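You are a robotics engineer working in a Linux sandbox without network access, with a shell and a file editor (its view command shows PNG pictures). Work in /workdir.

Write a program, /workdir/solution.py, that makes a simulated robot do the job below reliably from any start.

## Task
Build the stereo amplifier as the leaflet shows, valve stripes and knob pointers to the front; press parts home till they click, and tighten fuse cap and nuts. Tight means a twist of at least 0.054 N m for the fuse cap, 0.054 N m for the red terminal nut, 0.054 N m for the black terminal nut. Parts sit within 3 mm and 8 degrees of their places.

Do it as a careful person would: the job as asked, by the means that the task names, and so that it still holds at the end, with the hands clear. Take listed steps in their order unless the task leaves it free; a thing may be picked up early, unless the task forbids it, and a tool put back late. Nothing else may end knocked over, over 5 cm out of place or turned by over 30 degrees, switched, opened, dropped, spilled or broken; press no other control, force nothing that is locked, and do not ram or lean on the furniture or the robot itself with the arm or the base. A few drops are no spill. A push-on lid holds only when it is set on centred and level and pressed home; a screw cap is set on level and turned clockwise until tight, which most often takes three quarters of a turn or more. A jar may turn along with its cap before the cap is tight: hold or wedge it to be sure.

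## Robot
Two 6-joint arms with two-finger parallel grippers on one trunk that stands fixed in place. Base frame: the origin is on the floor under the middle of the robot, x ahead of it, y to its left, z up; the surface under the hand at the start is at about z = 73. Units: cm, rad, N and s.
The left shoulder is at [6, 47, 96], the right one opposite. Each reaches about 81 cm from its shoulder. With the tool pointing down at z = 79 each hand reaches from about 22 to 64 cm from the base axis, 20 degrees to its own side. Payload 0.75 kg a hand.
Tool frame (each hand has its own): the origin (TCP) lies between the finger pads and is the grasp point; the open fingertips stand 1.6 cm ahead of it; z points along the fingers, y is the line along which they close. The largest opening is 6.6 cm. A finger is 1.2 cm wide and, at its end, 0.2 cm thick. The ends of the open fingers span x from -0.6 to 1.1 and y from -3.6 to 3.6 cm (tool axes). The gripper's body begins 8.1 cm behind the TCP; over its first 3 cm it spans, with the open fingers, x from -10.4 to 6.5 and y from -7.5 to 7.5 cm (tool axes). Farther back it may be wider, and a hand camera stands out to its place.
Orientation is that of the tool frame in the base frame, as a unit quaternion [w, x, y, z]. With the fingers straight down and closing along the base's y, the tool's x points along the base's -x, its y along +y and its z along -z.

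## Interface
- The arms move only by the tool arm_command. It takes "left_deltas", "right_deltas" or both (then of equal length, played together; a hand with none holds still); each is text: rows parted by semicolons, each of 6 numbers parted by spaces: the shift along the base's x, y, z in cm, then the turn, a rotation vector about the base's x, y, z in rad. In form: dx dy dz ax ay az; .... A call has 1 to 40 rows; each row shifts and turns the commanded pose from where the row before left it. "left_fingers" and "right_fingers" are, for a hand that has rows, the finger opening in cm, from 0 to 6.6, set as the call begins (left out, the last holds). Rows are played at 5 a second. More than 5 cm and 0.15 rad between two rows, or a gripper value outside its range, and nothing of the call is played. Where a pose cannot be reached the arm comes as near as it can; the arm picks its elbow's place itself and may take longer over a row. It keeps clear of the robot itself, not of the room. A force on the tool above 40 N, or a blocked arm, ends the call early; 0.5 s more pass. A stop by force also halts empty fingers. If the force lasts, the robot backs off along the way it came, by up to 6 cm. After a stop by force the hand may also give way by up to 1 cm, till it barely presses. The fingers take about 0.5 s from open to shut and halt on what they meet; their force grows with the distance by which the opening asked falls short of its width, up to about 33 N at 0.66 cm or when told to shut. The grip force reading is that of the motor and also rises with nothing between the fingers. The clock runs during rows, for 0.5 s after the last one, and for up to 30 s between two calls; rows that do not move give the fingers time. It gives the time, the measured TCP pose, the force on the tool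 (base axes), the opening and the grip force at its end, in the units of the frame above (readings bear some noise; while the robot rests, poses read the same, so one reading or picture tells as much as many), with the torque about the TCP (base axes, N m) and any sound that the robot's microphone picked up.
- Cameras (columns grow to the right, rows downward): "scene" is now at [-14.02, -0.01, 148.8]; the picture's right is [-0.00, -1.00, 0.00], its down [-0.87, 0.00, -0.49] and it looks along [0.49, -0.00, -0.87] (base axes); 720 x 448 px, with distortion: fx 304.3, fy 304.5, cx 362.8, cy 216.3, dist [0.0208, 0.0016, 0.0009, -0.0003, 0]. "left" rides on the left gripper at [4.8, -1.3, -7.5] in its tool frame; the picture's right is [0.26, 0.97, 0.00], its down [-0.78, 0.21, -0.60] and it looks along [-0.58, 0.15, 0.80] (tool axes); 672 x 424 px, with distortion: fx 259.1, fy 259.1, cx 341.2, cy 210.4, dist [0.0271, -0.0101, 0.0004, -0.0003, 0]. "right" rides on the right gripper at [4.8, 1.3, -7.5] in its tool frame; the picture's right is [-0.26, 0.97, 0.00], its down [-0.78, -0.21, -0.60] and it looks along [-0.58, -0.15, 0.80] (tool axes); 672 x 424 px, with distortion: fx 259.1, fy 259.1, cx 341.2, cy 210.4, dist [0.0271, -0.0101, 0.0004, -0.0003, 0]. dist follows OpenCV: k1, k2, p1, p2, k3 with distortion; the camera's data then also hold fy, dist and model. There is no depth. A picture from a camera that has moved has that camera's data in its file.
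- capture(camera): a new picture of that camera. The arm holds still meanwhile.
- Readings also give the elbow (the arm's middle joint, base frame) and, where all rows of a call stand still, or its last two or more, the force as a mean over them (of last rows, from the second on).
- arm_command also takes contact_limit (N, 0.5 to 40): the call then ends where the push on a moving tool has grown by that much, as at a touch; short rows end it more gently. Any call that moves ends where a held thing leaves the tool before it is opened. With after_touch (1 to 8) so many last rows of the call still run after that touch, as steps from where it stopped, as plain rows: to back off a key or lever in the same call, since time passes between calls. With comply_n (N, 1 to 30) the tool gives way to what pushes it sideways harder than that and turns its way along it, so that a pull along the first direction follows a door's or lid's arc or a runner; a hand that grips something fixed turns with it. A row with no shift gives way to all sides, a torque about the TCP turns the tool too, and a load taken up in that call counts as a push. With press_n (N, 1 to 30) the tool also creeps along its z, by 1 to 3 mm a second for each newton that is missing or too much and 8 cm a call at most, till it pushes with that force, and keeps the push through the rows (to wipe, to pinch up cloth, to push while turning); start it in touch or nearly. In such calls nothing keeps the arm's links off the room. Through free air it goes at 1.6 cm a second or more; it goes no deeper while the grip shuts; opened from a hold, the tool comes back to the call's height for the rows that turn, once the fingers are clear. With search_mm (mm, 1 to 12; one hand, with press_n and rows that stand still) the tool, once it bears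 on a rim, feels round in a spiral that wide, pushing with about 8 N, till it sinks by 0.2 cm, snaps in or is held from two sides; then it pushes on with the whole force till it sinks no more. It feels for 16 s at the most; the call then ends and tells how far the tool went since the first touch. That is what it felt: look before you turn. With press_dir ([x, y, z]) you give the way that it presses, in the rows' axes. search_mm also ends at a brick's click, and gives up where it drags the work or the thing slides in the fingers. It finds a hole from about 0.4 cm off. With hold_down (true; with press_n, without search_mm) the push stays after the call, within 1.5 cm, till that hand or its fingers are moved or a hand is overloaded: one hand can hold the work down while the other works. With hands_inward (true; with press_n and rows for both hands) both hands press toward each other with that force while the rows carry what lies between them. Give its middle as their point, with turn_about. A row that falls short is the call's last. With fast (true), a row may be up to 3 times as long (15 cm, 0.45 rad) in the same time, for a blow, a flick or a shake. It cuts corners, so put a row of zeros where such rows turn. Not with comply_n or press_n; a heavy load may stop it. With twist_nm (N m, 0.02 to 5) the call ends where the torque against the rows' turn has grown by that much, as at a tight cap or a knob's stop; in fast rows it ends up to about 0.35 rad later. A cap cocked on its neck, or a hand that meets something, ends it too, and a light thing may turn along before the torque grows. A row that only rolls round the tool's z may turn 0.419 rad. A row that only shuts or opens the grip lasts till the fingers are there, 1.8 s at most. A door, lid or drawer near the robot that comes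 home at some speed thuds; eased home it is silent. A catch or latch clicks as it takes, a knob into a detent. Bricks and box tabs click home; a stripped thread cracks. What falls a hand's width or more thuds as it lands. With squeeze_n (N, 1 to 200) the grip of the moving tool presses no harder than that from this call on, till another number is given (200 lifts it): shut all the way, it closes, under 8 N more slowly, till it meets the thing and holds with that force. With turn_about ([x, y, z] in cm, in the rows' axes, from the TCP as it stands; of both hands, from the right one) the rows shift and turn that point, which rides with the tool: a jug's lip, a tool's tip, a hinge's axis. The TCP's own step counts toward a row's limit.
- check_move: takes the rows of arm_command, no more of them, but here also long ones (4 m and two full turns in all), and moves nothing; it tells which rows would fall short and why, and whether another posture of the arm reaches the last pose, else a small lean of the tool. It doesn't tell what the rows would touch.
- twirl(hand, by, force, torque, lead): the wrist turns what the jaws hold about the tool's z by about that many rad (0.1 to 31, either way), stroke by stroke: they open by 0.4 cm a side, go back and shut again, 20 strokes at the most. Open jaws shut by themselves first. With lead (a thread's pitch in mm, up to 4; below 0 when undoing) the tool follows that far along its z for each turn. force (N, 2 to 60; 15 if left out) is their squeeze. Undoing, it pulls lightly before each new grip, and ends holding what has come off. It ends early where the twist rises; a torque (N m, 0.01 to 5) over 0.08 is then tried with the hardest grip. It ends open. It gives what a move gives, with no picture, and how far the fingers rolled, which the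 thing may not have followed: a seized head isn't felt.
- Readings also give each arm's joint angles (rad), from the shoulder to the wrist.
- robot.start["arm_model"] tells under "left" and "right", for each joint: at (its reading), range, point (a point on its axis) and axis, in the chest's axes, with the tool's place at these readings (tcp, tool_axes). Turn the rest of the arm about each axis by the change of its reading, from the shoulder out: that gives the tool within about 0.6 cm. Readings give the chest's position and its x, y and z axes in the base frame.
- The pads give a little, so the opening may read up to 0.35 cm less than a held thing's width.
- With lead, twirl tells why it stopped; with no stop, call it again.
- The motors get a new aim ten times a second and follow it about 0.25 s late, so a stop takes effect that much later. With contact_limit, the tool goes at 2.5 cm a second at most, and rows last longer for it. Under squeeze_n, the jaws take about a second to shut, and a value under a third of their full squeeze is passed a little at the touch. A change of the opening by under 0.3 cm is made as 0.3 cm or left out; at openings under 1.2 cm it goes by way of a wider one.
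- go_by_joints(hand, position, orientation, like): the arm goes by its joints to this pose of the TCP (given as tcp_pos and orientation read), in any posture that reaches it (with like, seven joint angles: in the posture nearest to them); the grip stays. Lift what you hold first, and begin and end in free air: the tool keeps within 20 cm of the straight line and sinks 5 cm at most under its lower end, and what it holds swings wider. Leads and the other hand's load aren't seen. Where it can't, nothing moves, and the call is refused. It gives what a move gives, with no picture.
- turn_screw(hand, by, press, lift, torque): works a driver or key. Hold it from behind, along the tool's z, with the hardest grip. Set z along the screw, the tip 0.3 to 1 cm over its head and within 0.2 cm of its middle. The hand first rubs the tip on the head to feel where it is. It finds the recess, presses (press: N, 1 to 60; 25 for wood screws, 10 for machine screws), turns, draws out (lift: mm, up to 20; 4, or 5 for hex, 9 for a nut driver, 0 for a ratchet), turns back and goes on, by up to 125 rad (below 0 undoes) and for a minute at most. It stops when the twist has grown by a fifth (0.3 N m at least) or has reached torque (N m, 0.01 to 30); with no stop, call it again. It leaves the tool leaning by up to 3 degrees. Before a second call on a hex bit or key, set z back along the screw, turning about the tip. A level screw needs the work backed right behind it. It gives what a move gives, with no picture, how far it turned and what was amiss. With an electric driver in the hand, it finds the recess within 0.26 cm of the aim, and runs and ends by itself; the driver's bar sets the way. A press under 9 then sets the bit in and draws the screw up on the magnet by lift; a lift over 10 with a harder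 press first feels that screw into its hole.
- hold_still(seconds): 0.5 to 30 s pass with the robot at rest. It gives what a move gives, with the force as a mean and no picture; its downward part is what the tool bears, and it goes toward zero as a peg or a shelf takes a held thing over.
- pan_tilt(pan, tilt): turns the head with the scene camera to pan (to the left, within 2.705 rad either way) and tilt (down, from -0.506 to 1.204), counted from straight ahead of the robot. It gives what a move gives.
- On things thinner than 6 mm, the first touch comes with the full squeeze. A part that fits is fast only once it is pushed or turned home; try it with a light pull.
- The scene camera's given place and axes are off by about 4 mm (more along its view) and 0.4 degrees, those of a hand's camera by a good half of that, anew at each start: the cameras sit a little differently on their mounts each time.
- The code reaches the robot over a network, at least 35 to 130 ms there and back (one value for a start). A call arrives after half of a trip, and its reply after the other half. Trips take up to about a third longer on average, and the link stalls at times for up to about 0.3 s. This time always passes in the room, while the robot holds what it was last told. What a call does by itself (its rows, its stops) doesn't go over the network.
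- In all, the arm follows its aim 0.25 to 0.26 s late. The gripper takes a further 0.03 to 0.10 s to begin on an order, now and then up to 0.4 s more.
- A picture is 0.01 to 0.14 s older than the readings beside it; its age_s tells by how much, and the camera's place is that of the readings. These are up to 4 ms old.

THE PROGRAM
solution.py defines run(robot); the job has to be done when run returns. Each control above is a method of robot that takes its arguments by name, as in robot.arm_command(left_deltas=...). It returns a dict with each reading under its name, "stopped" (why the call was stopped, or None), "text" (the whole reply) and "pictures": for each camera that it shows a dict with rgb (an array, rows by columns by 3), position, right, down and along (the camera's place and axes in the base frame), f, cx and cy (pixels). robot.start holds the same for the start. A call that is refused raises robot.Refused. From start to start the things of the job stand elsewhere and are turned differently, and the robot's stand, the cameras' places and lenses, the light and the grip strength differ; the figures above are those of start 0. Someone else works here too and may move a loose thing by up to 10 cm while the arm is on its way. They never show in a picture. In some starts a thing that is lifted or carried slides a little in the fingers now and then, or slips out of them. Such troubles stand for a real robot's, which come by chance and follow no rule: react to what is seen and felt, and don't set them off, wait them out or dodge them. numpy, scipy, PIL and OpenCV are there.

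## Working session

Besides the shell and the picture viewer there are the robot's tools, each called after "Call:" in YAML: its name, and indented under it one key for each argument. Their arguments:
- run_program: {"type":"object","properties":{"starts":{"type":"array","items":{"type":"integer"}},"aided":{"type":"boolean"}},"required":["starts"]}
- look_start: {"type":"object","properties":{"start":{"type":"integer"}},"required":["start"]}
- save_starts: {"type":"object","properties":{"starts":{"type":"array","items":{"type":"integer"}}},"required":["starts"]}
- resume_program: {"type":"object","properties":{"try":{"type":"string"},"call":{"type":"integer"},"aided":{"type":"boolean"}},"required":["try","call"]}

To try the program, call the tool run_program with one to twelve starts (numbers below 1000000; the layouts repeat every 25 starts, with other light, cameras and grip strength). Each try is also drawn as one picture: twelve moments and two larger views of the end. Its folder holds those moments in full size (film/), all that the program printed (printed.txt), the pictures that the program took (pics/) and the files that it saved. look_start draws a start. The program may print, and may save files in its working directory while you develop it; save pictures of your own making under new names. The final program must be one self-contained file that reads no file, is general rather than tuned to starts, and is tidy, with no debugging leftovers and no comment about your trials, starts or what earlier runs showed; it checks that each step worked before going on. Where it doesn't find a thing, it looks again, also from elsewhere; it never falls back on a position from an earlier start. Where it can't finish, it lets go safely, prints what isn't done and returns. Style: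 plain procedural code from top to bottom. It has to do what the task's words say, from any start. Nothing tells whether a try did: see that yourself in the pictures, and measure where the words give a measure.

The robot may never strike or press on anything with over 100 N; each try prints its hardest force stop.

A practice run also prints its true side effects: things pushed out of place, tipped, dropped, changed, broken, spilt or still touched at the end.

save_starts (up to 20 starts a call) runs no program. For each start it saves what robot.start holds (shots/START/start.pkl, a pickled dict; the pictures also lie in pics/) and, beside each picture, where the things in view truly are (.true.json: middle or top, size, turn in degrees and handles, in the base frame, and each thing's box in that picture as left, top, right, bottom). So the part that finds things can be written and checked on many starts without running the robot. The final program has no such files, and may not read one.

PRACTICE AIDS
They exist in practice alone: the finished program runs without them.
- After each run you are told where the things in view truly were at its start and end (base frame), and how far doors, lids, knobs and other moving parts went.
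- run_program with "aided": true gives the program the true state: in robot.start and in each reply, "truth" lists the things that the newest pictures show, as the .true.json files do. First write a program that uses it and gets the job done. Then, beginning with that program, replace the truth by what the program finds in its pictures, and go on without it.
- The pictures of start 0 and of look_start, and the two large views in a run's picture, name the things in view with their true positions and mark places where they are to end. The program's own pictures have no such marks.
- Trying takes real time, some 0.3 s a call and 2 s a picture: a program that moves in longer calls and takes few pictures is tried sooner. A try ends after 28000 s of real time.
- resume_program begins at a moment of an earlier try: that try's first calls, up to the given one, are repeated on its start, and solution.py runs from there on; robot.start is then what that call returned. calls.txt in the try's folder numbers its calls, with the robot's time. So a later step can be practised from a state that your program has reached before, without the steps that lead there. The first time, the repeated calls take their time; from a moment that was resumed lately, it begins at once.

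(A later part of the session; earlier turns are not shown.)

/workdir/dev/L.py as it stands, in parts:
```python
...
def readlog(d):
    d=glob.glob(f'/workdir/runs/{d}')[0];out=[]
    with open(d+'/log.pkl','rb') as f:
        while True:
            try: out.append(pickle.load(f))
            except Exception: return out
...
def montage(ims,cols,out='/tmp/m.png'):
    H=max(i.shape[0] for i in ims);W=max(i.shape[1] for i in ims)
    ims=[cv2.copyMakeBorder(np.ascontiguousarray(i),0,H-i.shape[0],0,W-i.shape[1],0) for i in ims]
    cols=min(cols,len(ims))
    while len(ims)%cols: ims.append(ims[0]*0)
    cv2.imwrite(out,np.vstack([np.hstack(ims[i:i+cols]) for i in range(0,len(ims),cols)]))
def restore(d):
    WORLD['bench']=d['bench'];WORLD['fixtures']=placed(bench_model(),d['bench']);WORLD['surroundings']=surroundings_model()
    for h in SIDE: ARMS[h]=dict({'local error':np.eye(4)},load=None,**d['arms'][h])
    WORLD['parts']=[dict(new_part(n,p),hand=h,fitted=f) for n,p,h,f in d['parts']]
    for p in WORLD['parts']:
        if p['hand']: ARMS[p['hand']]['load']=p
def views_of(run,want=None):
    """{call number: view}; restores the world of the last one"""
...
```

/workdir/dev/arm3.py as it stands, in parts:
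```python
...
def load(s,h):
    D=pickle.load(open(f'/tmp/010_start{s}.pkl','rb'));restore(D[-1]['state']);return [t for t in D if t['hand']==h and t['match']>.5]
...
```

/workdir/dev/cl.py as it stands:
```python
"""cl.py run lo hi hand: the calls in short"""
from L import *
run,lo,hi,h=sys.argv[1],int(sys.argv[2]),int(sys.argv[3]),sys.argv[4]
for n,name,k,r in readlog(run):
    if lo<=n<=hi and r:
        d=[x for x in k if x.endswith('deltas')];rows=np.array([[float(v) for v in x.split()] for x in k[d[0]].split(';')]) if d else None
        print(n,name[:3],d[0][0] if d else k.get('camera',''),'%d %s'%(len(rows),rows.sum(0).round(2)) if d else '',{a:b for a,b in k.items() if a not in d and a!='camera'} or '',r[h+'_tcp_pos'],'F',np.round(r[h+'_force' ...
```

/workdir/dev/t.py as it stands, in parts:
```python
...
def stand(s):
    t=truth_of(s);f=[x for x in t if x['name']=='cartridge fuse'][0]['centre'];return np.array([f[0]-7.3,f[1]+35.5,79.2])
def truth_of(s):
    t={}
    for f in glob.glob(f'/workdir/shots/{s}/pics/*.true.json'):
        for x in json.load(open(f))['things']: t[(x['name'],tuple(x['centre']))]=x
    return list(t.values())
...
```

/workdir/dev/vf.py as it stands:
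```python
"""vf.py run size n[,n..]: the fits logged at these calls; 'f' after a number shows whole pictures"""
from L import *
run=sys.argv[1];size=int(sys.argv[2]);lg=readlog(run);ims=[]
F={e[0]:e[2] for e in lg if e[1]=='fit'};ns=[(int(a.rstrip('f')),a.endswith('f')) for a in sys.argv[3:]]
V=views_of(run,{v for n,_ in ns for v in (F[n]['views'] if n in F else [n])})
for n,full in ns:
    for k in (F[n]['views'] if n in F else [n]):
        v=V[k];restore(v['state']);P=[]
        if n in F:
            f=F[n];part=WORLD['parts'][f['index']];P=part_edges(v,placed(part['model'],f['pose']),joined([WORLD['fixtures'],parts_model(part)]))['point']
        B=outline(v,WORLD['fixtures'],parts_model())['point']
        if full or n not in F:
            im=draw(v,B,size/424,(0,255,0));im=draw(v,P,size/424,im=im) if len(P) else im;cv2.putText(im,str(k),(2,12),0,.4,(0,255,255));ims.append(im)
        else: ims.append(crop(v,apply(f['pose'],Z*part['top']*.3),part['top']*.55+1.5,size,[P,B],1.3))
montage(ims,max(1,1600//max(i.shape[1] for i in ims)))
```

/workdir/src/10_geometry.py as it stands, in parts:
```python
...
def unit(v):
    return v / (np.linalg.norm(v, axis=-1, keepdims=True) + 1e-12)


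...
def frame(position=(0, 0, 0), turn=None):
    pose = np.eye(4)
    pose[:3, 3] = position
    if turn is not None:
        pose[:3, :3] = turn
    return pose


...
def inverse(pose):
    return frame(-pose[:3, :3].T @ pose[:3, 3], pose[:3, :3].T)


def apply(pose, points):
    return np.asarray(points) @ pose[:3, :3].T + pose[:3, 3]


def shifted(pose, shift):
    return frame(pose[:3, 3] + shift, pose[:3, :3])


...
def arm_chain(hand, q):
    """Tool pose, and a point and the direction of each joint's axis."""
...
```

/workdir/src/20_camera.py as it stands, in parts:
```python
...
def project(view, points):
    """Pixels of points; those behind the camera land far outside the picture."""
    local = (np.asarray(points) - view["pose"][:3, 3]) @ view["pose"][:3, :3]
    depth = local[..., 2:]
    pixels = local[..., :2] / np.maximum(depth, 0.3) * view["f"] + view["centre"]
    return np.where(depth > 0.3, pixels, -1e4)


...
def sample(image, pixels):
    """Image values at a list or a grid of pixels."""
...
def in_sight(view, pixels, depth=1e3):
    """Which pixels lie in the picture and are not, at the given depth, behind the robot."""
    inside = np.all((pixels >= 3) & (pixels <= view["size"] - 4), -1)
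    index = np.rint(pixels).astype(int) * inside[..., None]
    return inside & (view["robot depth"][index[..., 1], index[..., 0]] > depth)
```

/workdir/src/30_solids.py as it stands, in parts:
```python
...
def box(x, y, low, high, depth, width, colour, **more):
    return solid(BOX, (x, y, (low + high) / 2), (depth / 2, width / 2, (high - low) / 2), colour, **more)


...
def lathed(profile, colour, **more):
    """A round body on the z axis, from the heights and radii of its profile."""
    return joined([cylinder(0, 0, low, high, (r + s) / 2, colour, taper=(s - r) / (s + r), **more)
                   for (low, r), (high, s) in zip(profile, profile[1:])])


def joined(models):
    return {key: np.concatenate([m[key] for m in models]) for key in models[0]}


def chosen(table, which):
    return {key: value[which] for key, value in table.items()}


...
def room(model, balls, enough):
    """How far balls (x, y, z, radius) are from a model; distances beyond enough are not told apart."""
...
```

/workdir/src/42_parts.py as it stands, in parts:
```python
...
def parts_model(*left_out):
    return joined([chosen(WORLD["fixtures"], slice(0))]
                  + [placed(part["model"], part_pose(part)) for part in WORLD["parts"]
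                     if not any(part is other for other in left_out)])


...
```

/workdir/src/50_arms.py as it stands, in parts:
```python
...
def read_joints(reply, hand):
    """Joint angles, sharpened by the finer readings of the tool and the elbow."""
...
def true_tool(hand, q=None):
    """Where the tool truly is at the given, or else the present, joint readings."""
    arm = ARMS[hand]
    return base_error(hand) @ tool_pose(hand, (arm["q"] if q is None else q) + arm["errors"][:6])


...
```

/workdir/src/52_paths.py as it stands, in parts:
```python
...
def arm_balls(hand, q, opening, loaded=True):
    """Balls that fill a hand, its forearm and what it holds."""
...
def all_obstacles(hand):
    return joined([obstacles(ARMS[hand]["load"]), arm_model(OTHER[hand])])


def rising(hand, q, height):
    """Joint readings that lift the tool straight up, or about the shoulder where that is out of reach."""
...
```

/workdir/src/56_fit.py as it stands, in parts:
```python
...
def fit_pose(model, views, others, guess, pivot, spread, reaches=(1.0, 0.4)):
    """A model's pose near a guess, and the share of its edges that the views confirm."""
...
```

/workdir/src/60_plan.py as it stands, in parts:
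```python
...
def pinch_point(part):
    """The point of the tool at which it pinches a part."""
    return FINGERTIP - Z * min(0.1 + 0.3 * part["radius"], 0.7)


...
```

View /tmp/m.png

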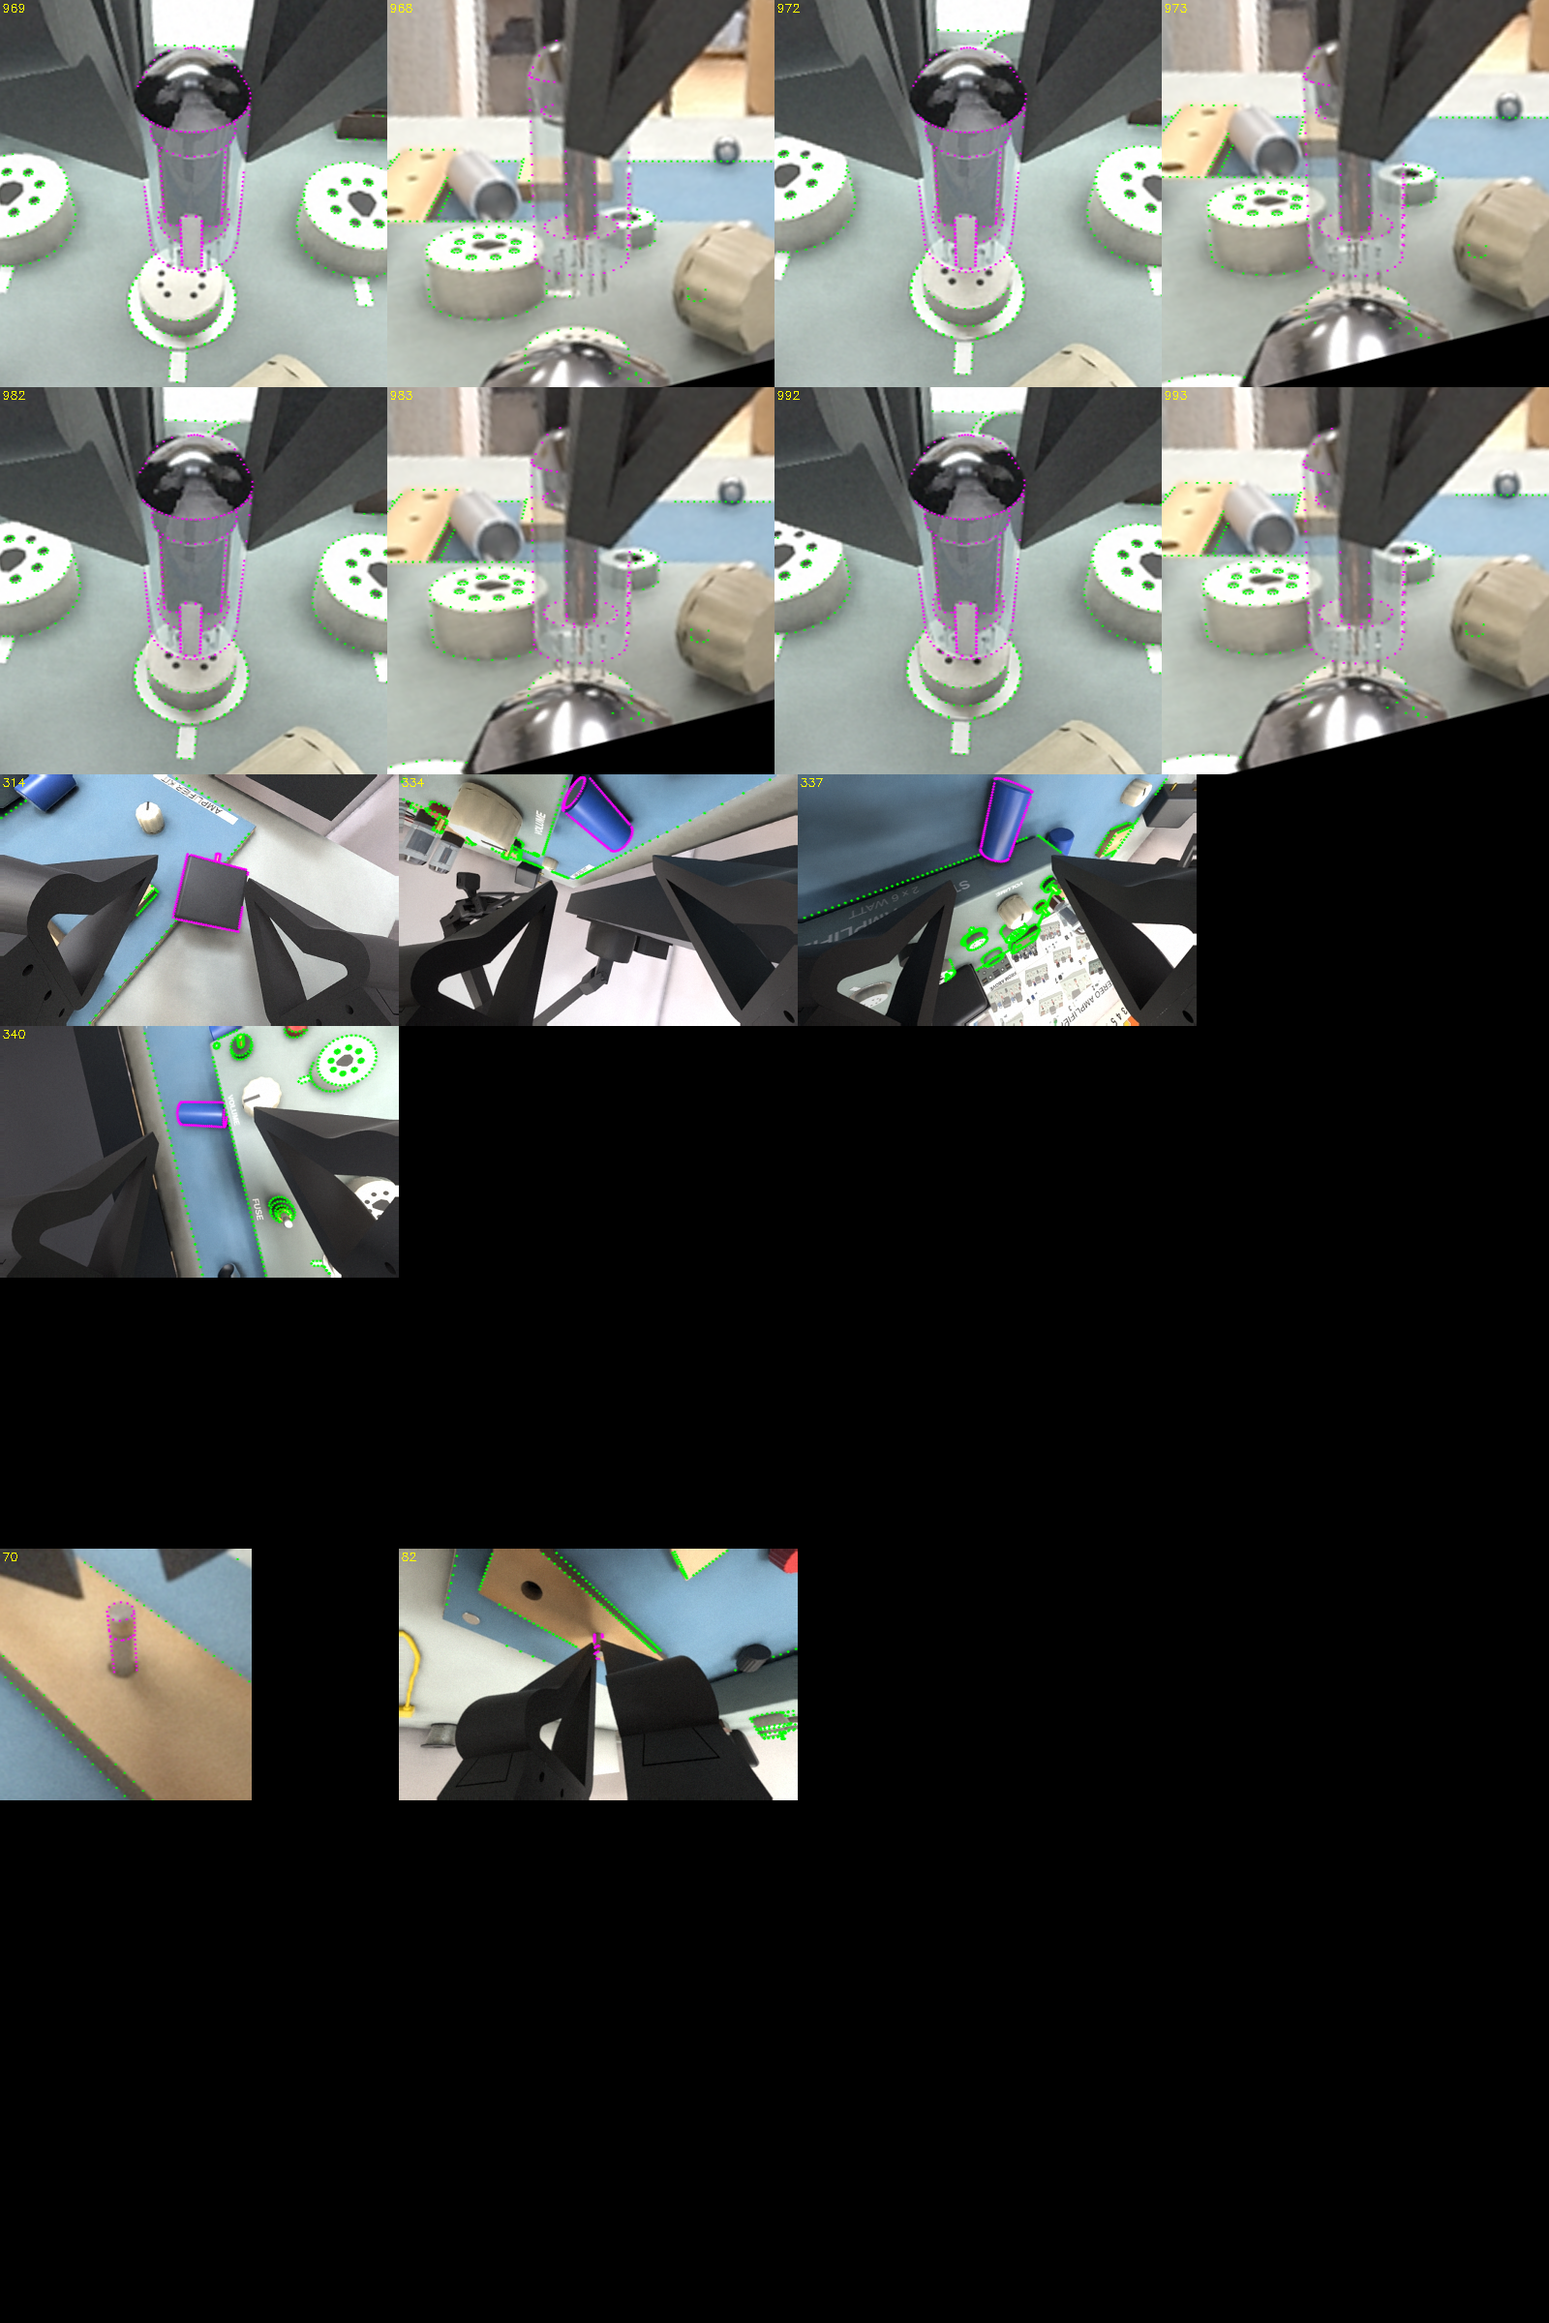

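```bash
cd /workdir/dev && sed -i "s/if lo<=n<=hi and r:/if lo<=n<=hi and h+'_tcp_pos' in r:/" cl.py; python3 cl.py 019_start11 71 77 right;echo; python3 cl.py 019_start15 436 446 left;echo;  python3 cl.py 019_start16 313 318 left;echo; python3 cl.py 019_start11 194 200 left;echo; python3 cl.py 019_start11 333 338 left; echo; python3 cl.py 019_start18 310 316 left; grep "\[197\]" ../runs/019_start11/out.txt; python3 - <<'E'
from L import *
for run,n in (('019_start15',460),('019_start16',322)):
    V=views_of(run,{n});h='left';a=ARMS[h];m=all_obstacles(h)
    print(a['q'],a['errors'][:6],JOINT_LOW,JOINT_HIGH)
    ups=rising(h,a['q'],16);print(np.array(ups)[:4],room(m, np.array([arm_balls(h, q, a['opening']) for q in ups]), 2).min(1))
E
```

```text
71 arm r 6 [-0.53  0.04 -3.07 -0.    0.04  0.  ]  [60.53, -35.92, 79.65] F [-0.  1.  2.] T [-0.06, 0.14, 0.1] 1.69 
72 arm r 3 [ 0.65 -0.38 -0.07  0.    0.    0.  ]  [60.87, -36.23, 79.33] F [-11.  -0.   2.] T [-0.03, -0.15, -0.12] 1.69 
73 arm r 2 [-0.38  0.2  -0.22  0.    0.    0.  ]  [60.88, -36.26, 79.23] F [3. 1. 2.] T [-0.02, 0.18, 0.08] 1.69 
74 arm r 2 [-0.09  0.18  0.08  0.    0.    0.  ]  [60.74, -36.12, 79.11] F [4. 0. 2.] T [-0.01, 0.12, 0.05] 1.69 
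75 arm r 2 [ 0.09  0.05 -0.24  0.    0.    0.  ]  [60.69, -36.01, 79.07] F [-4.  0.  3.] T [0.01, 0.14, 0.09] 1.69 
76 arm r 2 [-0.15 -0.37 -0.38  0.    0.    0.  ]  [60.74, -36.08, 78.92] F [1. 1. 4.] T [-0.03, 0.16, 0.12] 1.69 
77 arm r 2 [-0.02 -0.01 -0.2   0.    0.    0.  ]  [60.72, -36.16, 78.67] F [ 0. -1.  4.] T [0.0, 0.17, 0.1] 1.69 

436 arm l 4 [0. 0. 0. 0. 0. 0.] {'squeeze_n': 200, 'left_fingers': 0.0} [34.29, 36.4, 76.36] F [-1.  2.  1.] T [-0.06, 0.23, 0.0] 2.85 
437 arm l 9 [-0.25 -0.38  4.32 -0.02 -0.   -0.01]  [34.17, 35.96, 80.27] F [ 4. -4. -5.] T [0.17, -0.17, 0.05] 2.85 
439 arm l 2 [ 0.   0.  -0.4  0.   0.   0. ]  [34.27, 35.78, 80.39] F [3. 0. 0.] T [-0.08, 0.13, -0.02] 2.85 
440 arm l 2 [-0.05  0.09 -0.4   0.    0.    0.  ]  [34.35, 35.68, 80.33] F [-1.  0.  3.] T [-0.17, 0.18, -0.05] 2.85 
441 arm l 2 [-0.07  0.15 -0.4   0.    0.    0.  ]  [34.17, 35.88, 79.96] F [-0. -0.  3.] T [-0.12, 0.24, -0.03] 2.85 
442 arm l 2 [-0.01  0.09 -0.4   0.    0.    0.  ]  [34.21, 35.88, 79.55] F [-0. -2.  2.] T [-0.11, 0.21, -0.06] 2.85 
443 arm l 2 [-0.03  0.1  -0.4   0.    0.    0.  ]  [34.24, 36.01, 79.07] F [ 1. -1.  3.] T [-0.09, 0.23, -0.06] 2.85 
444 arm l 2 [-0.04  0.07 -0.4   0.    0.    0.  ]  [34.19, 36.14, 78.68] F [ 1. -0.  3.] T [-0.1, 0.26, -0.04] 2.85 
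445 arm l 2 [-0.03  0.03 -0.4   0.    0.    0.  ]  [34.15, 36.18, 78.23] F [ 1. -1.  3.] T [-0.09, 0.23, -0.02] 2.85 
446 arm l 2 [-0.02  0.02 -0.4   0.    0.    0.  ]  [34.09, 36.23, 77.74] F [ 0. -0.  3.] T [-0.07, 0.27, 0.01] 2.85 

313 arm l 32 [-2.   -1.66 -2.53 -1.12 -0.01 -2.11] {'left_fingers': 6.220000000000001} [32.4, 55.84, 80.96] F [-5. -2.  3.] T [-0.12, 0.24, -0.06] 6.21 
315 arm l 6 [-0.08  0.12 -3.34  0.    0.   -0.02]  [32.06, 56.95, 78.44] F [-5.  8. 22.] T [0.12, 0.58, -0.21] 6.39 
316 arm l 2 [0. 0. 0. 0. 0. 0.] {'left_fingers': 6.220000000000001} [32.06, 56.95, 78.43] F [-6.  7. 22.] T [0.16, 0.54, -0.22] 6.39 
317 arm l 8 [-0.35  0.85  6.39  0.03  0.    0.01]  [32.03, 56.92, 82.8] F [ 6.  2. -6.] T [0.13, -0.22, -0.03] 6.21 
318 arm r 24 [  0.19  56.54 -20.78   0.91  -0.85   2.06] {'right_fingers': 6.6} [32.02, 56.93, 82.83] F [ 7.  2. -4.] T [0.16, -0.24, -0.02] 6.21 

195 arm l 24 [ 3.48  5.44  1.43 -1.   -1.72  0.89] {'left_fingers': 6.220000000000001} [32.95, 34.91, 81.09] F [-4.  4.  4.] T [0.19, -0.04, 0.09] 6.19 
197 arm l 6 [-0.06 -0.04 -3.37 -0.    0.    0.02]  [32.53, 35.59, 79.51] F [-2. -1.  5.] T [0.07, 0.27, -0.07] 6.24 STOP
198 arm l 6 [ 0.51 -1.09 -2.63  0.    0.    0.  ]  [32.47, 35.82, 79.29] F [-0. -3.  2.] T [0.18, 0.23, -0.01] 6.24 STOP
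199 arm l 6 [ 0.6  -1.3  -2.46  0.    0.    0.  ]  [33.02, 34.7, 77.19] F [-3.  4.  4.] T [0.13, -0.08, 0.03] 6.19 
200 arm l 2 [-0.03 -0.04 -0.25  0.    0.    0.  ]  [32.92, 34.67, 76.91] F [-4.  5.  4.] T [0.22, -0.04, 0.1] 6.19 

333 arm l 3 [-0.29  0.23 -0.89  0.01  0.01 -0.  ]  [60.56, 13.21, 83.66] F [ 6. -8. 22.] T [1.51, 0.55, 0.06] 5.17 
334 arm l 2 [-0.24  0.19 -0.73  0.01  0.01 -0.  ]  [60.55, 13.22, 83.65] F [ 13. -11.  25.] T [1.91, 0.47, 0.17] 5.17 
335 arm l 2 [-0.24  0.19 -0.68  0.01  0.01 -0.  ]  [60.49, 13.23, 83.66] F [  4. -10.  26.] T [1.69, 0.15, 0.38] 5.17 
336 arm l 2 [-0.24  0.19 -0.65  0.01  0.01 -0.  ]  [60.48, 13.23, 83.66] F [-9. -6. 28.] T [1.41, 0.09, 0.41] 5.17 
337 arm l 2 [-0.25  0.2  -0.66  0.01  0.01 -0.  ]  [60.46, 13.16, 83.72] F [-2.  1.  3.] T [0.35, 0.07, 0.18] 5.17 STOP
338 arm l 2 [0. 0. 0. 0. 0. 0.]  [60.46, 13.16, 83.72] F [-3.  2.  2.] T [0.29, 0.04, 0.15] 5.17 

310 arm l 19 [ 3.    5.75  0.48 -1.04  0.36  1.09] {'left_fingers': 6.220000000000001} [34.86, 55.47, 81.6] F [2. 0. 3.] T [-0.06, 0.21, -0.03] 6.17 
312 arm l 6 [ 0.06 -0.01 -3.32  0.    0.    0.03]  [34.86, 55.94, 78.71] F [-0.  5. 13.] T [0.0, 0.28, -0.12] 6.35 
313 arm l 2 [0. 0. 0. 0. 0. 0.] {'left_fingers': 6.220000000000001} [34.86, 55.94, 78.71] F [-0.  6. 13.] T [0.02, 0.29, -0.14] 6.35 
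314 arm l 8 [ 0.66  0.89  6.26  0.02 -0.03  0.  ]  [34.67, 56.12, 79.52] F [ 3.  4. -1.] T [-0.1, 0.16, -0.03] 6.22 STOP
315 arm l 21 [ 4.53 -0.16  3.31  1.48  0.74  1.47] {'left_fingers': 6.6} [39.14, 55.81, 83.0] F [-8. -1.  2.] T [-0.07, -0.25, -0.01] 6.6 
   [197] ['stopped in row 5 (left hand): the force on the tool passed its limit at 50 N (the readings are from after the stop); the commanded pose is now the measured one']
[-0.608  0.517  2.133  0.642  1.436  0.333] [ 0.005 -0.019 -0.004 -0.028  0.023 -0.019] [-3.05 -1.81  0.6  -3.05  0.2  -3.05] [3.05 1.22 3.1  3.05 2.19 3.05]
[[-0.608  0.517  2.133  0.642  1.436  0.333]
 [-0.609  0.456  2.138  0.639  1.482  0.365]
 [-0.609  0.398  2.139  0.637  1.53   0.398]
 [-0.61   0.341  2.134  0.636  1.579  0.432]] [0.81 0.81 0.81 0.81 0.81 0.81 0.81 0.81 0.81]
[-0.444  0.635  1.738  0.111  1.676 -0.084] [-0.009  0.005 -0.004  0.04   0.012 -0.023] [-3.05 -1.81  0.6  -3.05  0.2  -3.05] [3.05 1.22 3.1  3.05 2.19 3.05]
[[-0.444  0.635  1.738  0.111  1.676 -0.084]
 [-0.444  0.589  1.738  0.112  1.722 -0.077]
 [-0.443  0.546  1.734  0.113  1.769 -0.069]
 [-0.443  0.504  1.725  0.115  1.819 -0.061]] [0.674 0.674 0.674 0.674 0.674 0.674 0.674 0.674 0.674]
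```

```bash
cd /workdir/dev && sed -n '/== pointer/,/== output tr/p' ../runs/019_start14/out.txt | tail -42 | sed -e 's/  */ /g' | cut -c1-110 | awk 'NR<30 || NR%3==0'; python3 - <<'E'
from L import *
for run,n in (('019_start15',460),):
    V=views_of(run,{n});h='left';a=ARMS[h];m=all_obstacles(h)
    b=arm_balls(h,a['q'],a['opening']);r=room(m,b,2);k=r.argmin();print(k,len(b),b[k],r[k],[ (i,m['centre'][i]) for i in range(len(m['form'])) if room(chosen(m,[i]),b[k:k+1],2)[0]<1])
D=[]
for run in glob.glob('/workdir/runs/019_*'):
    prev=None;d=[]
    for n,name,k,r in readlog(run.split('/')[-1]):
        if 'left_tcp_pos' not in r: continue
        if prev is not None and name=='arm_command' and len(k)==1 and not r['stopped']:
            h=list(k)[0].split('_')[0];rows=np.array([[float(v) for v in x.split()] for x in k[h+'_deltas'].split(';')])
            if not rows[:,3:].any() and len(rows)<5:
                q0,q1=read_joints(prev,h),read_joints(r,h);T,P,A=arm_chain(h,q1)
                dl=rows.sum(0)@np.linalg.inv(np.c_[np.cross(A,T[:3,3]-P),A])-(q1-q0)
                dF=np.array(r[h+'_force'])-prev[h+'_force'];dT=np.array(r[h+'_torque'])-prev[h+'_torque']
                d.append(np.r_[dl,(np.cross(A,P[3]-P)@dF/100)[:3],(A@dT)[3:],np.cross(A,T[:3,3]-P)@dF/100+A@dT,max(r[h+'_force'][2],prev[h+'_force'][2])])
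        prev=r
    if len(d)>20:
        d=np.array(d);D.append(d);print(run[-7:],np.array([-(d[:,j]@d[:,6+j])/(d[:,6+j]@d[:,6+j])*1e3 for j in range(6)]))
D=np.vstack(D)
for nm,d in (('free',D[D[:,-1]<5]),('bear',D[D[:,-1]>7])):
  for o in (6,12):
    g=np.array([-(d[:,j]@d[:,o+j])/(d[:,o+j]@d[:,o+j]) for j in range(6)]);print(nm,len(d),o,g*1e3,'sd',d[:,:6].std(0)*1e3,'res',(d[:,:6]+g*d[:,o:o+6]).std(0)*1e3)
E
```

```text
 255 search [-0.6 1.2 11.5] [0.5 -0.4 -0.4] 4 F [-6 10 3]
 256 sink [-0.4 1.2 10.5] [0.5 -0.3 -0.3] 4 F [-3 9 3]
 257 sink [-0.2 1.4 9.0] [0.6 -0.2 -0.3] 5 F [-0 6 5]
 258 sink [0.1 1.3 6.6] [0.7 -0.3 -0.3] 6 F [-2 8 5]
 259 sink [0.1 1.3 6.2] [0.6 -0.3 -0.5] 6 F [-0 7 6]
 260 sink [0.1 1.3 3.5] [0.7 -0.3 -0.6] 7 F [-1 8 7]
 261 sink [0.1 1.3 2.2] [0.7 -0.4 -0.6] 9 F [-0 8 9]
 263 held [262, 263] [0.65 0.53] d [-0.2 0.7 -4.5] [-1 2 1] [0.46]
 RESULT own 11 h0 13.3 h 2.2 of 14.0 seen [-0.0 0.5 -2.3] tilt 1.6 turn [0.8 2.1 -0.4]
 264 push [0.0 1.2 2.2] [0.6 -0.4 -0.6] 0 F [-3 5 -1]
 268 held [267, 268] [0.73 0.54] d [-0.1 0.0 0.7] [1 -1 0] [0.50]
 274 hover [-0.2 0.1 13.1] [1.2 -1.0 -0.4] 1 F [2 -2 2]
 275 sink [0.3 0.4 12.3] [1.1 -1.2 -0.5] 2 F [2 -2 2]
 276 sink [0.8 -0.1 12.2] [0.9 -1.3 -0.5] 3 F [0 -0 3]
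 277 sink [1.4 -0.7 10.6] [0.7 -1.3 -0.3] 3 F [1 0 3]
 278 sink [1.3 -0.4 9.9] [0.7 -1.3 -0.3] 10 F [4 -1 10]
 280 held [279, 280] [0.69 0.53] d [0.0 0.3 -0.7] [0 1 0] [0.41]
 RESULT direct 0 h0 9.9 h 9.9 of 14.0 seen [0.8 -1.6 9.3] tilt 1.1 turn [-0.3 0.8 -0.6]
 281 push [0.8 -1.6 9.3] [-0.2 0.4 0.3] 8 F [5 -5 16]
 282 push [1.0 -1.7 9.0] [-0.3 0.3 0.3] 14 F [4 -4 19]
 283 push [1.0 -1.7 9.0] [-0.4 0.3 0.1] 19 F [3 -4 21]
 284 push [1.1 -1.9 8.4] [-0.4 0.1 0.1] 24 F [0 -3 20]
 285 push [1.1 -1.9 8.4] [-0.4 0.1 0.2] 28 F [1 -2 23]
 286 push [1.4 -1.6 7.5] [-0.4 -0.0 0.2] 32 F [-1 -2 23]
 287 push [1.7 -1.4 6.7] [-0.5 -0.2 0.2] 36 F [4 -6 25]
 288 push [1.6 -1.3 6.4] [-0.5 -0.2 0.1] 40 F [1 -5 28]
 289 push [1.9 0.1 5.5] [-0.5 -0.0 0.2] 0 F [1 -0 -1]
 clicked False TRUE [-3.7 10.2 1.4] yaw -90.0 tilt 90 z [-0.4 3.3]
 294 top left 0.00
 301 sink [0.0 -0.8 -1.0] [-0.2 -0.0 -0.6] 4 F [2 -1 4]
 304 push [-4.2 2.0 -3.5] [0.5 0.6 0.3] 16 F [-2 -1 9]
 307 push [-4.2 1.2 -4.8] [0.2 0.4 0.4] 31 F [-6 6 25]
 310 push [-5.6 1.5 -6.6] [0.4 0.5 0.5] 0 F [0 1 5]
== output transformer 313 t 412.4 cpu 24
67 73 [34.64  66.275 92.713  4.447] 0.8103836221377039 [(73, array([ 38.406,  81.534, 109.2  ]))]
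start17 [ 3.343  1.182  5.486 14.767 17.58  -1.646]
start18 [ 5.395  0.049  5.523 11.245 18.645 28.76 ]
_start9 [ 2.62   1.584  4.545  8.158 16.837 16.839]
start14 [ 2.334  1.674  4.785 18.037 16.712 -2.973]
start10 [ 5.067  1.344  5.639 15.246 18.986 23.078]
start16 [ 5.6    2.333  5.205 18.063 17.748  3.464]
start15 [ 3.427  1.011  4.447 16.852 15.045 11.336]
start11 [ 4.571  0.4    5.543 20.129 16.7   27.504]
free 1670 6 [ 2.462  4.347  5.707 15.478 17.781 12.095] sd [2.561 4.911 6.837 2.308 4.027 2.979] res [2.302 4.044 4.133 2.184 2.596 2.943]
free 1670 12 [ 1.204 -1.053  2.795  0.003 -1.208 12.095] sd [2.561 4.911 6.837 2.308 4.027 2.979] res [2.435 4.751 3.991 2.308 3.775 2.943]
bear 623 6 [ 5.932 -0.396  5.191 15.934 17.466 15.654] sd [ 5.56   7.798 13.504  2.843  5.827  4.033] res [3.225 7.761 5.602 2.718 3.502 3.991]
bear 623 12 [ 4.918 -1.587  2.513  4.104 -0.341 15.654] sd [ 5.56   7.798 13.504  2.843  5.827  4.033] res [3.657 4.991 4.219 2.55  5.736 3.991]
```

```bash
cd /workdir/dev
python3 vf.py 019_start14 260 263 280 268
```

```text
(no output)
```

View /tmp/m.png

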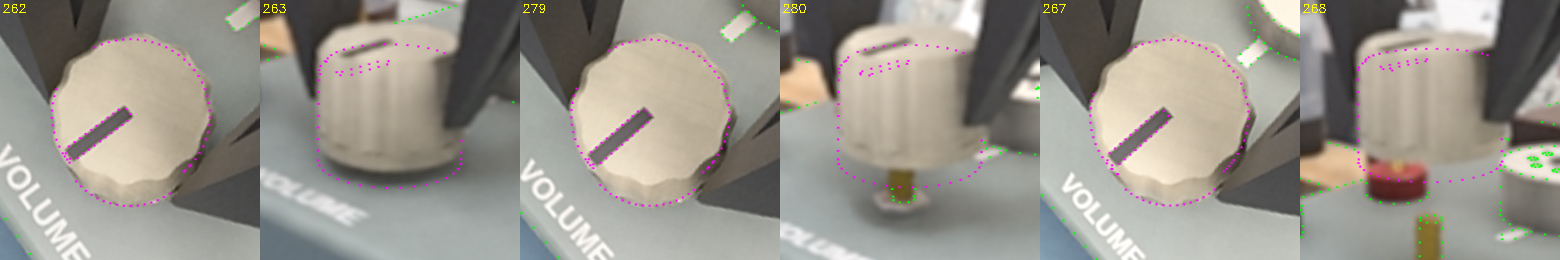

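```bash
cd /workdir/dev && sed -n '/^def outline/,/^def edge_slopes/p' ../src/30_solids.py; cat > hf.py <<'E'
"""collects the two-view in-hand fits of some runs"""
from L import *
out=[]
for d in sorted(glob.glob('/workdir/runs/'+sys.argv[1]+'_*')):
    run=d.split('/')[-1];F=[e[2] for e in readlog(run) if e[1]=='fit' and e[2]['tag']=='held' and len(e[2]['views'])==2 and sys.argv[2] in e[2]['name']][:6]
    V=views_of(run,{v for f in F for v in f['views']})
    for f in F: out.append(dict(f,run=run,V=[V[k] for k in f['views']]))
pickle.dump(out,open('/tmp/hf.pkl','wb'))
E
python3 hf.py 019 knob; python3 - <<'E'
from L import *
D=pickle.load(open('/tmp/hf.pkl','rb'))
for prof in ([(0,1.48),(1.92,1.43),(2.09,1.28)],[(0,1.45),(1.92,1.39),(2.09,1.25)],[(0,1.42),(1.92,1.36),(2.09,1.22)]):
    m=joined([lathed(prof,CREAM),box(-0.73, 0, 2.09, 2.11, 1.32, 0.26, BLACK)]);R={}
    for f in D:
        restore(f['V'][0]['state']);part=WORLD['parts'][f['index']];tool=true_tool(part['hand']);oth=joined([WORLD['fixtures'],parts_model(part)])
        r=[fit_pose(m,f['V'],oth,shifted(f['guess'],z*Z),tool@frame(pinch_point(part)),GRIP_SPREAD) for z in (-.2,.2)]
        R.setdefault(f['run'][-2:],[]).append((r[1][0][2,3]-r[0][0][2,3],r[0][1],r[1][1],(inverse(tool)@r[1][0])[2,3]))
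    print(prof);A=np.vstack(list(R.values()));print(np.sum(np.abs(A[:,0])>.1),A[:,1:3].mean(0),{k:round(np.ptp(np.array(v)[:,3]),2) for k,v in R.items()})
E
```

```text
def outline(view, model, others=None, gap=4.0):
    """The edge points of a model that a view shows, with the colours on both their sides."""
    eye = view["pose"][:3, 3]
    away = np.linalg.norm(model["centre"] - eye, axis=1)
    ahead = (model["centre"] - eye) @ view["pose"][:3, 2] + np.linalg.norm(model["half"], axis=1)
    points, tangents, index = [np.zeros((0, 3))], [np.zeros((0, 3))], [np.zeros(0, int)]
    for i in np.nonzero((model["weight"] > 0) & (ahead > 0.5 * away))[0]:
        centre, turn, half = model["centre"][i], model["turn"][i], model["half"][i]
        p, t = solid_edges(model["form"][i], half, model["taper"][i], (eye - centre) @ turn / half,
                           gap * away[i] / view["f"][0])
        points.append(centre + (p * half) @ turn.T)
        tangents.append(unit((t * half) @ turn.T))
        index.append(np.full(len(p), i))
    edges = {"point": np.vstack(points), "tangent": np.vstack(tangents), "solid": np.concatenate(index)}
    edges = chosen(edges, in_sight(view, project(view, edges["point"]), depth_of(view, edges["point"])))
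    pixels = project(view, edges["point"])
    edges["normal"] = unit(project(view, edges["point"] + 0.01 * edges["tangent"]) - pixels)[:, ::-1] * (1, -1)
    scene = model if others is None else joined([model, others])
    probes = np.vstack([pixels + k * edges["normal"] for k in (-0.6, 0.6, -2.2, 2.2)])
    first, depth, normal = cast(scene, eye, rays(view, probes))
    colour = shaded(scene, first, normal).reshape(4, -1, 3)
    first, depth, normal = first.reshape(4, -1), depth.reshape(4, -1), normal.reshape(4, -1, 3)
    own = first[:2] == edges["solid"]
    crease = np.sum(normal[0] * normal[1], 1) < 0.5
    reach = np.linalg.norm(edges["point"] - eye, axis=1)
    plain = np.all(colour[:2, :, 0] >= 0, 0)
    edges["contrast"] = (colour[1] - colour[0]) * plain[:, None]
    crowded = np.linalg.norm(colour[2:] - colour[:2], axis=2).max(0) > 12
    edges["weight"] = model["weight"][edges["solid"]] * np.where(crowded, 0.25, 1.0)
    fillet = model["fillet"][edges["solid"]]
    inward = unit(np.cross(edges["tangent"], edges["point"] - eye))
    inward *= np.sign(np.sum(inward * (model["centre"][edges["solid"]] - edges["point"]), 1))[:, None]
    local = np.abs(np.einsum("nij,ni->nj", model["turn"][edges["solid"]], inward))
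    cut = np.where(model["form"][edges["solid"]] == BOX, local.sum(1), np.hypot(*local.T[:2]) + local[:, 2]) - 1
    edges["point"] = edges["point"] + inward * (fillet * cut)[:, None]
    alike = np.all(scene["colour"][first[0]] == scene["colour"][first[1]], 1) & (np.abs(depth[0] - depth[1]) < 0.3)
    shown = own.any(0) & (~alike | (crease & (fillet == 0))) & (depth[:2].min(0) > 0.975 * reach - 0.1)
    return chosen(edges, shown & (~plain | (np.linalg.norm(edges["contrast"], axis=1) > 15)))


def edge_strength(view, edges, offsets):
    """How strongly the picture changes as expected, at offsets across each edge point."""
    normal = edges["normal"][:, None]
    line = project(view, edges["point"])[:, None] + offsets[:, None] * normal
    along = normal[..., ::-1] * (1, -1)
    change = sum(sample(view["image"], line + k * along + 0.7 * normal)
                 - sample(view["image"], line + k * along - 0.7 * normal) for k in (-1, 0, 1)) / 3
    expected = unit(edges["contrast"])[:, None]
    size = np.linalg.norm(change, axis=2)
    agreeing = np.sum(change * expected, 2).clip(0) ** 2 / (size + 1e-6)
    strength = np.where(np.any(expected != 0, 2), agreeing, size)
    return strength * in_sight(view, line, depth_of(view, edges["point"])[:, None])


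def find_edges(view, edges, span):
    """Adds to each edge point the pixel where the picture has that edge; drops the faint ones."""
    offsets = np.linspace(-span, span, 2 * int(min(2 * span, 16)) + 1)
    strength = edge_strength(view, edges, offsets)
    inner = strength[:, 1:-1]
    peaks = inner * (inner >= strength[:, :-2]) * (inner > strength[:, 2:])
    peaks *= (strength[:, :-2] > 0) & (strength[:, 2:] > 0)
    best = np.argmax(peaks * (1 - 0.6 * (offsets[1:-1] / span) ** 2), 1)
    rows = np.arange(len(best))
    before, peak, after = strength[rows, best], peaks[rows, best], strength[rows, best + 2]
    fine = (0.5 * (after - before) / np.maximum(2 * peak - before - after, 1e-6)).clip(-0.5, 0.5)
    shift = offsets[best + 1] + fine * (offsets[1] - offsets[0])
    found = dict(edges, pixel=project(view, edges["point"]) + shift[:, None] * edges["normal"],
                 weight=edges["weight"] * peak ** 2 / (peak ** 2 + 15 ** 2))
    return chosen(found, peak > 5)


def edge_slopes(view, edges):
[(0, 1.48), (1.92, 1.43), (2.09, 1.28)]
6 [0.521 0.526] {'10': np.float64(0.04), '11': np.float64(0.24), '14': np.float64(0.02), '15': np.float64(0.08), '16': np.float64(0.52), '17': np.float64(0.14), '18': np.float64(0.03), 't9': np.float64(0.09)}
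[(0, 1.45), (1.92, 1.39), (2.09, 1.25)]
13 [0.516 0.531] {'10': np.float64(0.05), '11': np.float64(0.18), '14': np.float64(0.05), '15': np.float64(0.09), '16': np.float64(0.2), '17': np.float64(0.13), '18': np.float64(0.08), 't9': np.float64(0.1)}
[(0, 1.42), (1.92, 1.36), (2.09, 1.22)]
7 [0.53  0.534] {'10': np.float64(0.07), '11': np.float64(0.21), '14': np.float64(0.08), '15': np.float64(0.09), '16': np.float64(0.24), '17': np.float64(0.18), '18': np.float64(0.09), 't9': np.float64(0.13)}
```

```bash
cd /workdir/dev && cat t.py | head -40; cat sub.py; sed -n '/^def make_view/,/^def project/p;/^def sample/,$p' ../src/20_camera.py; sed -n '/^def cast/,/^def solid_edges/p' ../src/30_solids.py | tail -22
```

```text
"""worlds from the truth files"""
from L import *
import json
def stand(s):
    t=truth_of(s);f=[x for x in t if x['name']=='cartridge fuse'][0]['centre'];return np.array([f[0]-7.3,f[1]+35.5,79.2])
def truth_of(s):
    t={}
    for f in glob.glob(f'/workdir/shots/{s}/pics/*.true.json'):
        for x in json.load(open(f))['things']: t[(x['name'],tuple(x['centre']))]=x
    return list(t.values())
def true_pose(x,flip=0):
    k=KINDS[x['name']];R=rot(np.radians(x['yaw']+90)*Z)
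    if x['tilt']>5: R=rot(np.radians(x['yaw']+90+180*flip)*Z)@rot(np.radians(x['tilt'] if x['name']!='output transformer' or x['tilt']<40 else 90)*Y)
    return frame(x['centre'],R)@frame(-Z*(k['top']+k['foot'])/2)
def set_bench(c):
    WORLD['bench']=frame(c);WORLD['fixtures']=placed(bench_model(),WORLD['bench']);WORLD['surroundings']=surroundings_model()
def world(s,flip=0):
    import types
    set_up_arms(types.SimpleNamespace(start=pickle.load(open(f'/workdir/shots/{s}/start.pkl','rb'))))
    set_bench(stand(s));WORLD['parts']=[new_part(x['name'],true_pose(x,flip)) for x in truth_of(s)]
def pitch_of(g): return np.degrees(np.arctan2(g[2,0],-g[2,2]))
if __name__=='__main__':
  for s in map(int,sys.argv[1:]):
    world(s,s%2);o=[];t=time.time()
    for name,seat in STEPS:
        c=[(plan_transfer(p,on_bench(seat)),p) for p in WORLD['parts'] if p['name']==name and not p['fitted']]
        if not c: continue
        pl,p=min(c,key=lambda a:a[0]['cost'] if a[0] else 1e9);w=name.split()[-1][:5]+(':%.0f'%pl['cost'] if pl else ':NONE')
        for i in range(5):
            if not pl: break
            w+=' %s%.0f'%(pl['hand'][0].upper(),pitch_of(pl['grasp']));p['pose']=pl['place']
            if pl['last']: break
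            pl=plan_transfer(p,on_bench(seat))
        p.update(pose=on_bench(seat),fitted=True);o.append(w)
    print(s,stand(s)[0],'%.0fs'%(time.time()-t),' | '.join(o))
def sub(f,a,b,n=1):
    f='/workdir/src/'+f if '/' not in f else f
    import glob;f=glob.glob(f+'*')[0]
    s=open(f).read();assert a in s,(f,a);open(f,'w').write(s.replace(a,b) if n==0 else s.replace(a,b,n))
def fn(f,name,text):
    """replaces a whole function"""
    import glob,re;f=glob.glob('/workdir/src/'+f+'*')[0];s=open(f).read()
    i=s.index('def '+name+'(');m=re.search(r'\n\n\n\S',s[i:]);j=i+m.start()+3 if m else len(s)
    open(f,'w').write((s[:i]+(text.strip('\n')+'\n\n\n' if text else '')+s[j:]).rstrip('\n')+'\n')
def make_view(picture):
    lens = np.array([[picture["f"], 0, picture["cx"] - 0.5],
                     [0, picture.get("fy", picture["f"]), picture["cy"] - 0.5], [0, 0, 1.0]])
    rgb = np.asarray(picture["rgb"], np.float32)
    size = rgb.shape[1::-1]
    map_x, map_y = cv2.initUndistortRectifyMap(
        lens, np.asarray(picture.get("dist", np.zeros(5)), float), None, lens, size, cv2.CV_32FC1)
    image = cv2.remap(rgb, map_x, map_y, cv2.INTER_CUBIC, borderMode=cv2.BORDER_REPLICATE)
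    return {"image": image.clip(0, 255), "f": lens.diagonal()[:2], "centre": lens[:2, 2],
            "size": np.array(size), "pose": stated_camera_pose(picture),
            "robot depth": np.full(image.shape[:2], 1e4, np.float32)}


def project(view, points):
def sample(image, pixels):
    """Image values at a list or a grid of pixels."""
    grid = np.asarray(pixels, np.float32)
    if grid.size == 0:
        return np.zeros(grid.shape[:-1] + image.shape[2:], image.dtype)
    values = cv2.remap(image, grid.reshape(len(grid), -1, 2), None, cv2.INTER_LINEAR,
                       borderMode=cv2.BORDER_REPLICATE)
    return values.reshape(grid.shape[:-1] + image.shape[2:])


def depth_of(view, points):
    return (points - view["pose"][:3, 3]) @ view["pose"][:3, 2]


def in_sight(view, pixels, depth=1e3):
    """Which pixels lie in the picture and are not, at the given depth, behind the robot."""
    inside = np.all((pixels >= 3) & (pixels <= view["size"] - 4), -1)
    index = np.rint(pixels).astype(int) * inside[..., None]
    return inside & (view["robot depth"][index[..., 1], index[..., 0]] > depth)
    leave = np.minimum(((walls - start) / way).min(1), np.where((a > 0) | (growth < 0), (root - b) / a, 1e9))
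    enter = enters.max(1)
    hits = np.nonzero((enter < leave) & (enter > 0))[0]
    hits = hits[np.argsort(enter[hits])]
    hits = hits[np.unique(ray[hits], return_index=True)[1]]
    face = enters[hits].argmax(1)[:, None]
    outward = (start[hits] + way[hits] * enter[hits, None]) * curved[hits]
    outward[:, 2] -= (taper * (girth + growth * enter))[hits]
    local = np.where(face == 3, outward, -walls[hits] * (face == np.arange(3))) / half[hits]
    first, depth, normal = np.full(len(ways), -1), np.full(len(ways), 1e4), np.zeros_like(ways)
    first[ray[hits]], depth[ray[hits]] = index[hits], enter[hits]
    normal[ray[hits]] = unit(np.einsum("nij,nj->ni", model["turn"][index[hits]], local))
    return first, depth, normal


def shaded(model, first, normal):
    """Expected colours at ray hits; negative where the colour can't be foreseen."""
    colour = np.where(first[:, None] < 0, -1.0, model["colour"][first])
    return colour * (0.55 + 0.45 * normal[:, 2:].clip(0, 1))


def solid_edges(form, half, taper, eye, spacing):
```

```bash
cd /workdir/dev && cat > sv.py <<'E'
"""caches the survey views and the truth of each layout"""
from t import *
def survey_of(s):
    d=pickle.load(open(f'/workdir/dev/cache/sv{s}.pkl','rb'))
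    for v in d['views']+d['calib']: v['image']=v['image'].astype('f4');v['robot depth']=v['robot depth'].astype('f4')
    restore(d['views'][-1]['state']);WORLD['parts']=[];return d
if __name__=='__main__':
  os.makedirs('cache',exist_ok=True)
  for r,ss in (('010',(0,4)),('014',(5,12,19)),('016',(1,2,3,6,7,8)),('019',(9,10,11,13,14,15,16,17,18))):
    for s in ss:
        run=f'{r}_start{s}';lg=readlog(run);N=[e[2] for e in lg if e[1]=='survey'][0];C=[e[0] for e in lg if e[1]=='v' and e[0]<N[0]]
        V=views_of(run,set(N+C));T=[]
        for x in [x for n in sorted(V)[::-1] for x in V[n]['truth'] or []]+truth_of(s):
            same=[t for t in T if t['name']==x['name']]
            if x['name'] in KINDS and len(same)<[a for a,_ in STEPS].count(x['name']) and all(np.linalg.norm(np.subtract(t['centre'],x['centre']))>2.5 for t in same): T.append(x)
        for v in V.values(): v['image']=v['image'].round().astype('u1');v['robot depth']=v['robot depth'].astype('f2');v.pop('truth')
        pickle.dump(dict(views=[V[n] for n in N],calib=[V[n] for n in C],truth=[dict(x,local=x['centre']-stand(s)) for x in T]),open(f'cache/sv{s}.pkl','wb'));print(s,len(N),len(T),end=' | ')
E
python3 sv.py; python3 - <<'E'
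from sv import *
ims=[]
for s in (0,7,13,15):
    d=survey_of(s);g=np.moveaxis(np.mgrid[22:-25:-.14,55:-55:-.14,-4.4:0:10][...,0],0,-1);P=apply(WORLD['bench'],g);S=[]
    for v in d['views']:
        px=project(v,P);c=sample(v['image'],px);w=unit(v['pose'][:3,3]-P)[...,2];c[~in_sight(v,px)|(w<.55)]=np.nan;S.append(c)
    import warnings;warnings.simplefilter('ignore')
    ims.append(np.nan_to_num(np.nanmedian(S,0))[...,::-1].astype('u1'));n=np.isfinite(np.array(S)[...,0]).sum(0);ims.append(cv2.applyColorMap((n*36).clip(0,255).astype('u1'),2))
montage(ims[::2]+ims[1:4:2],2)
E
```

```text
Traceback (most recent call last):
  File "/workdir/dev/sv.py", line 11, in <module>
    run=f'{r}_start{s}';lg=readlog(run);N=[e[2] for e in lg if e[1]=='survey'][0];C=[e[0] for e in lg if e[1]=='v' and e[0]<N[0]]
                                          ~~~~~~~~~~~~~~~~~~~~~~~~~~~~~~~~~~~~^^^
IndexError: list index out of range
Traceback (most recent call last):
  File "<stdin>", line 4, in <module>
  File "/workdir/dev/sv.py", line 4, in survey_of
    d=pickle.load(open(f'/workdir/dev/cache/sv{s}.pkl','rb'))
                  ~~~~^^^^^^^^^^^^^^^^^^^^^^^^^^^^^^^^^^^^^^
FileNotFoundError: [Errno 2] No such file or directory: '/workdir/dev/cache/sv0.pkl'
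```

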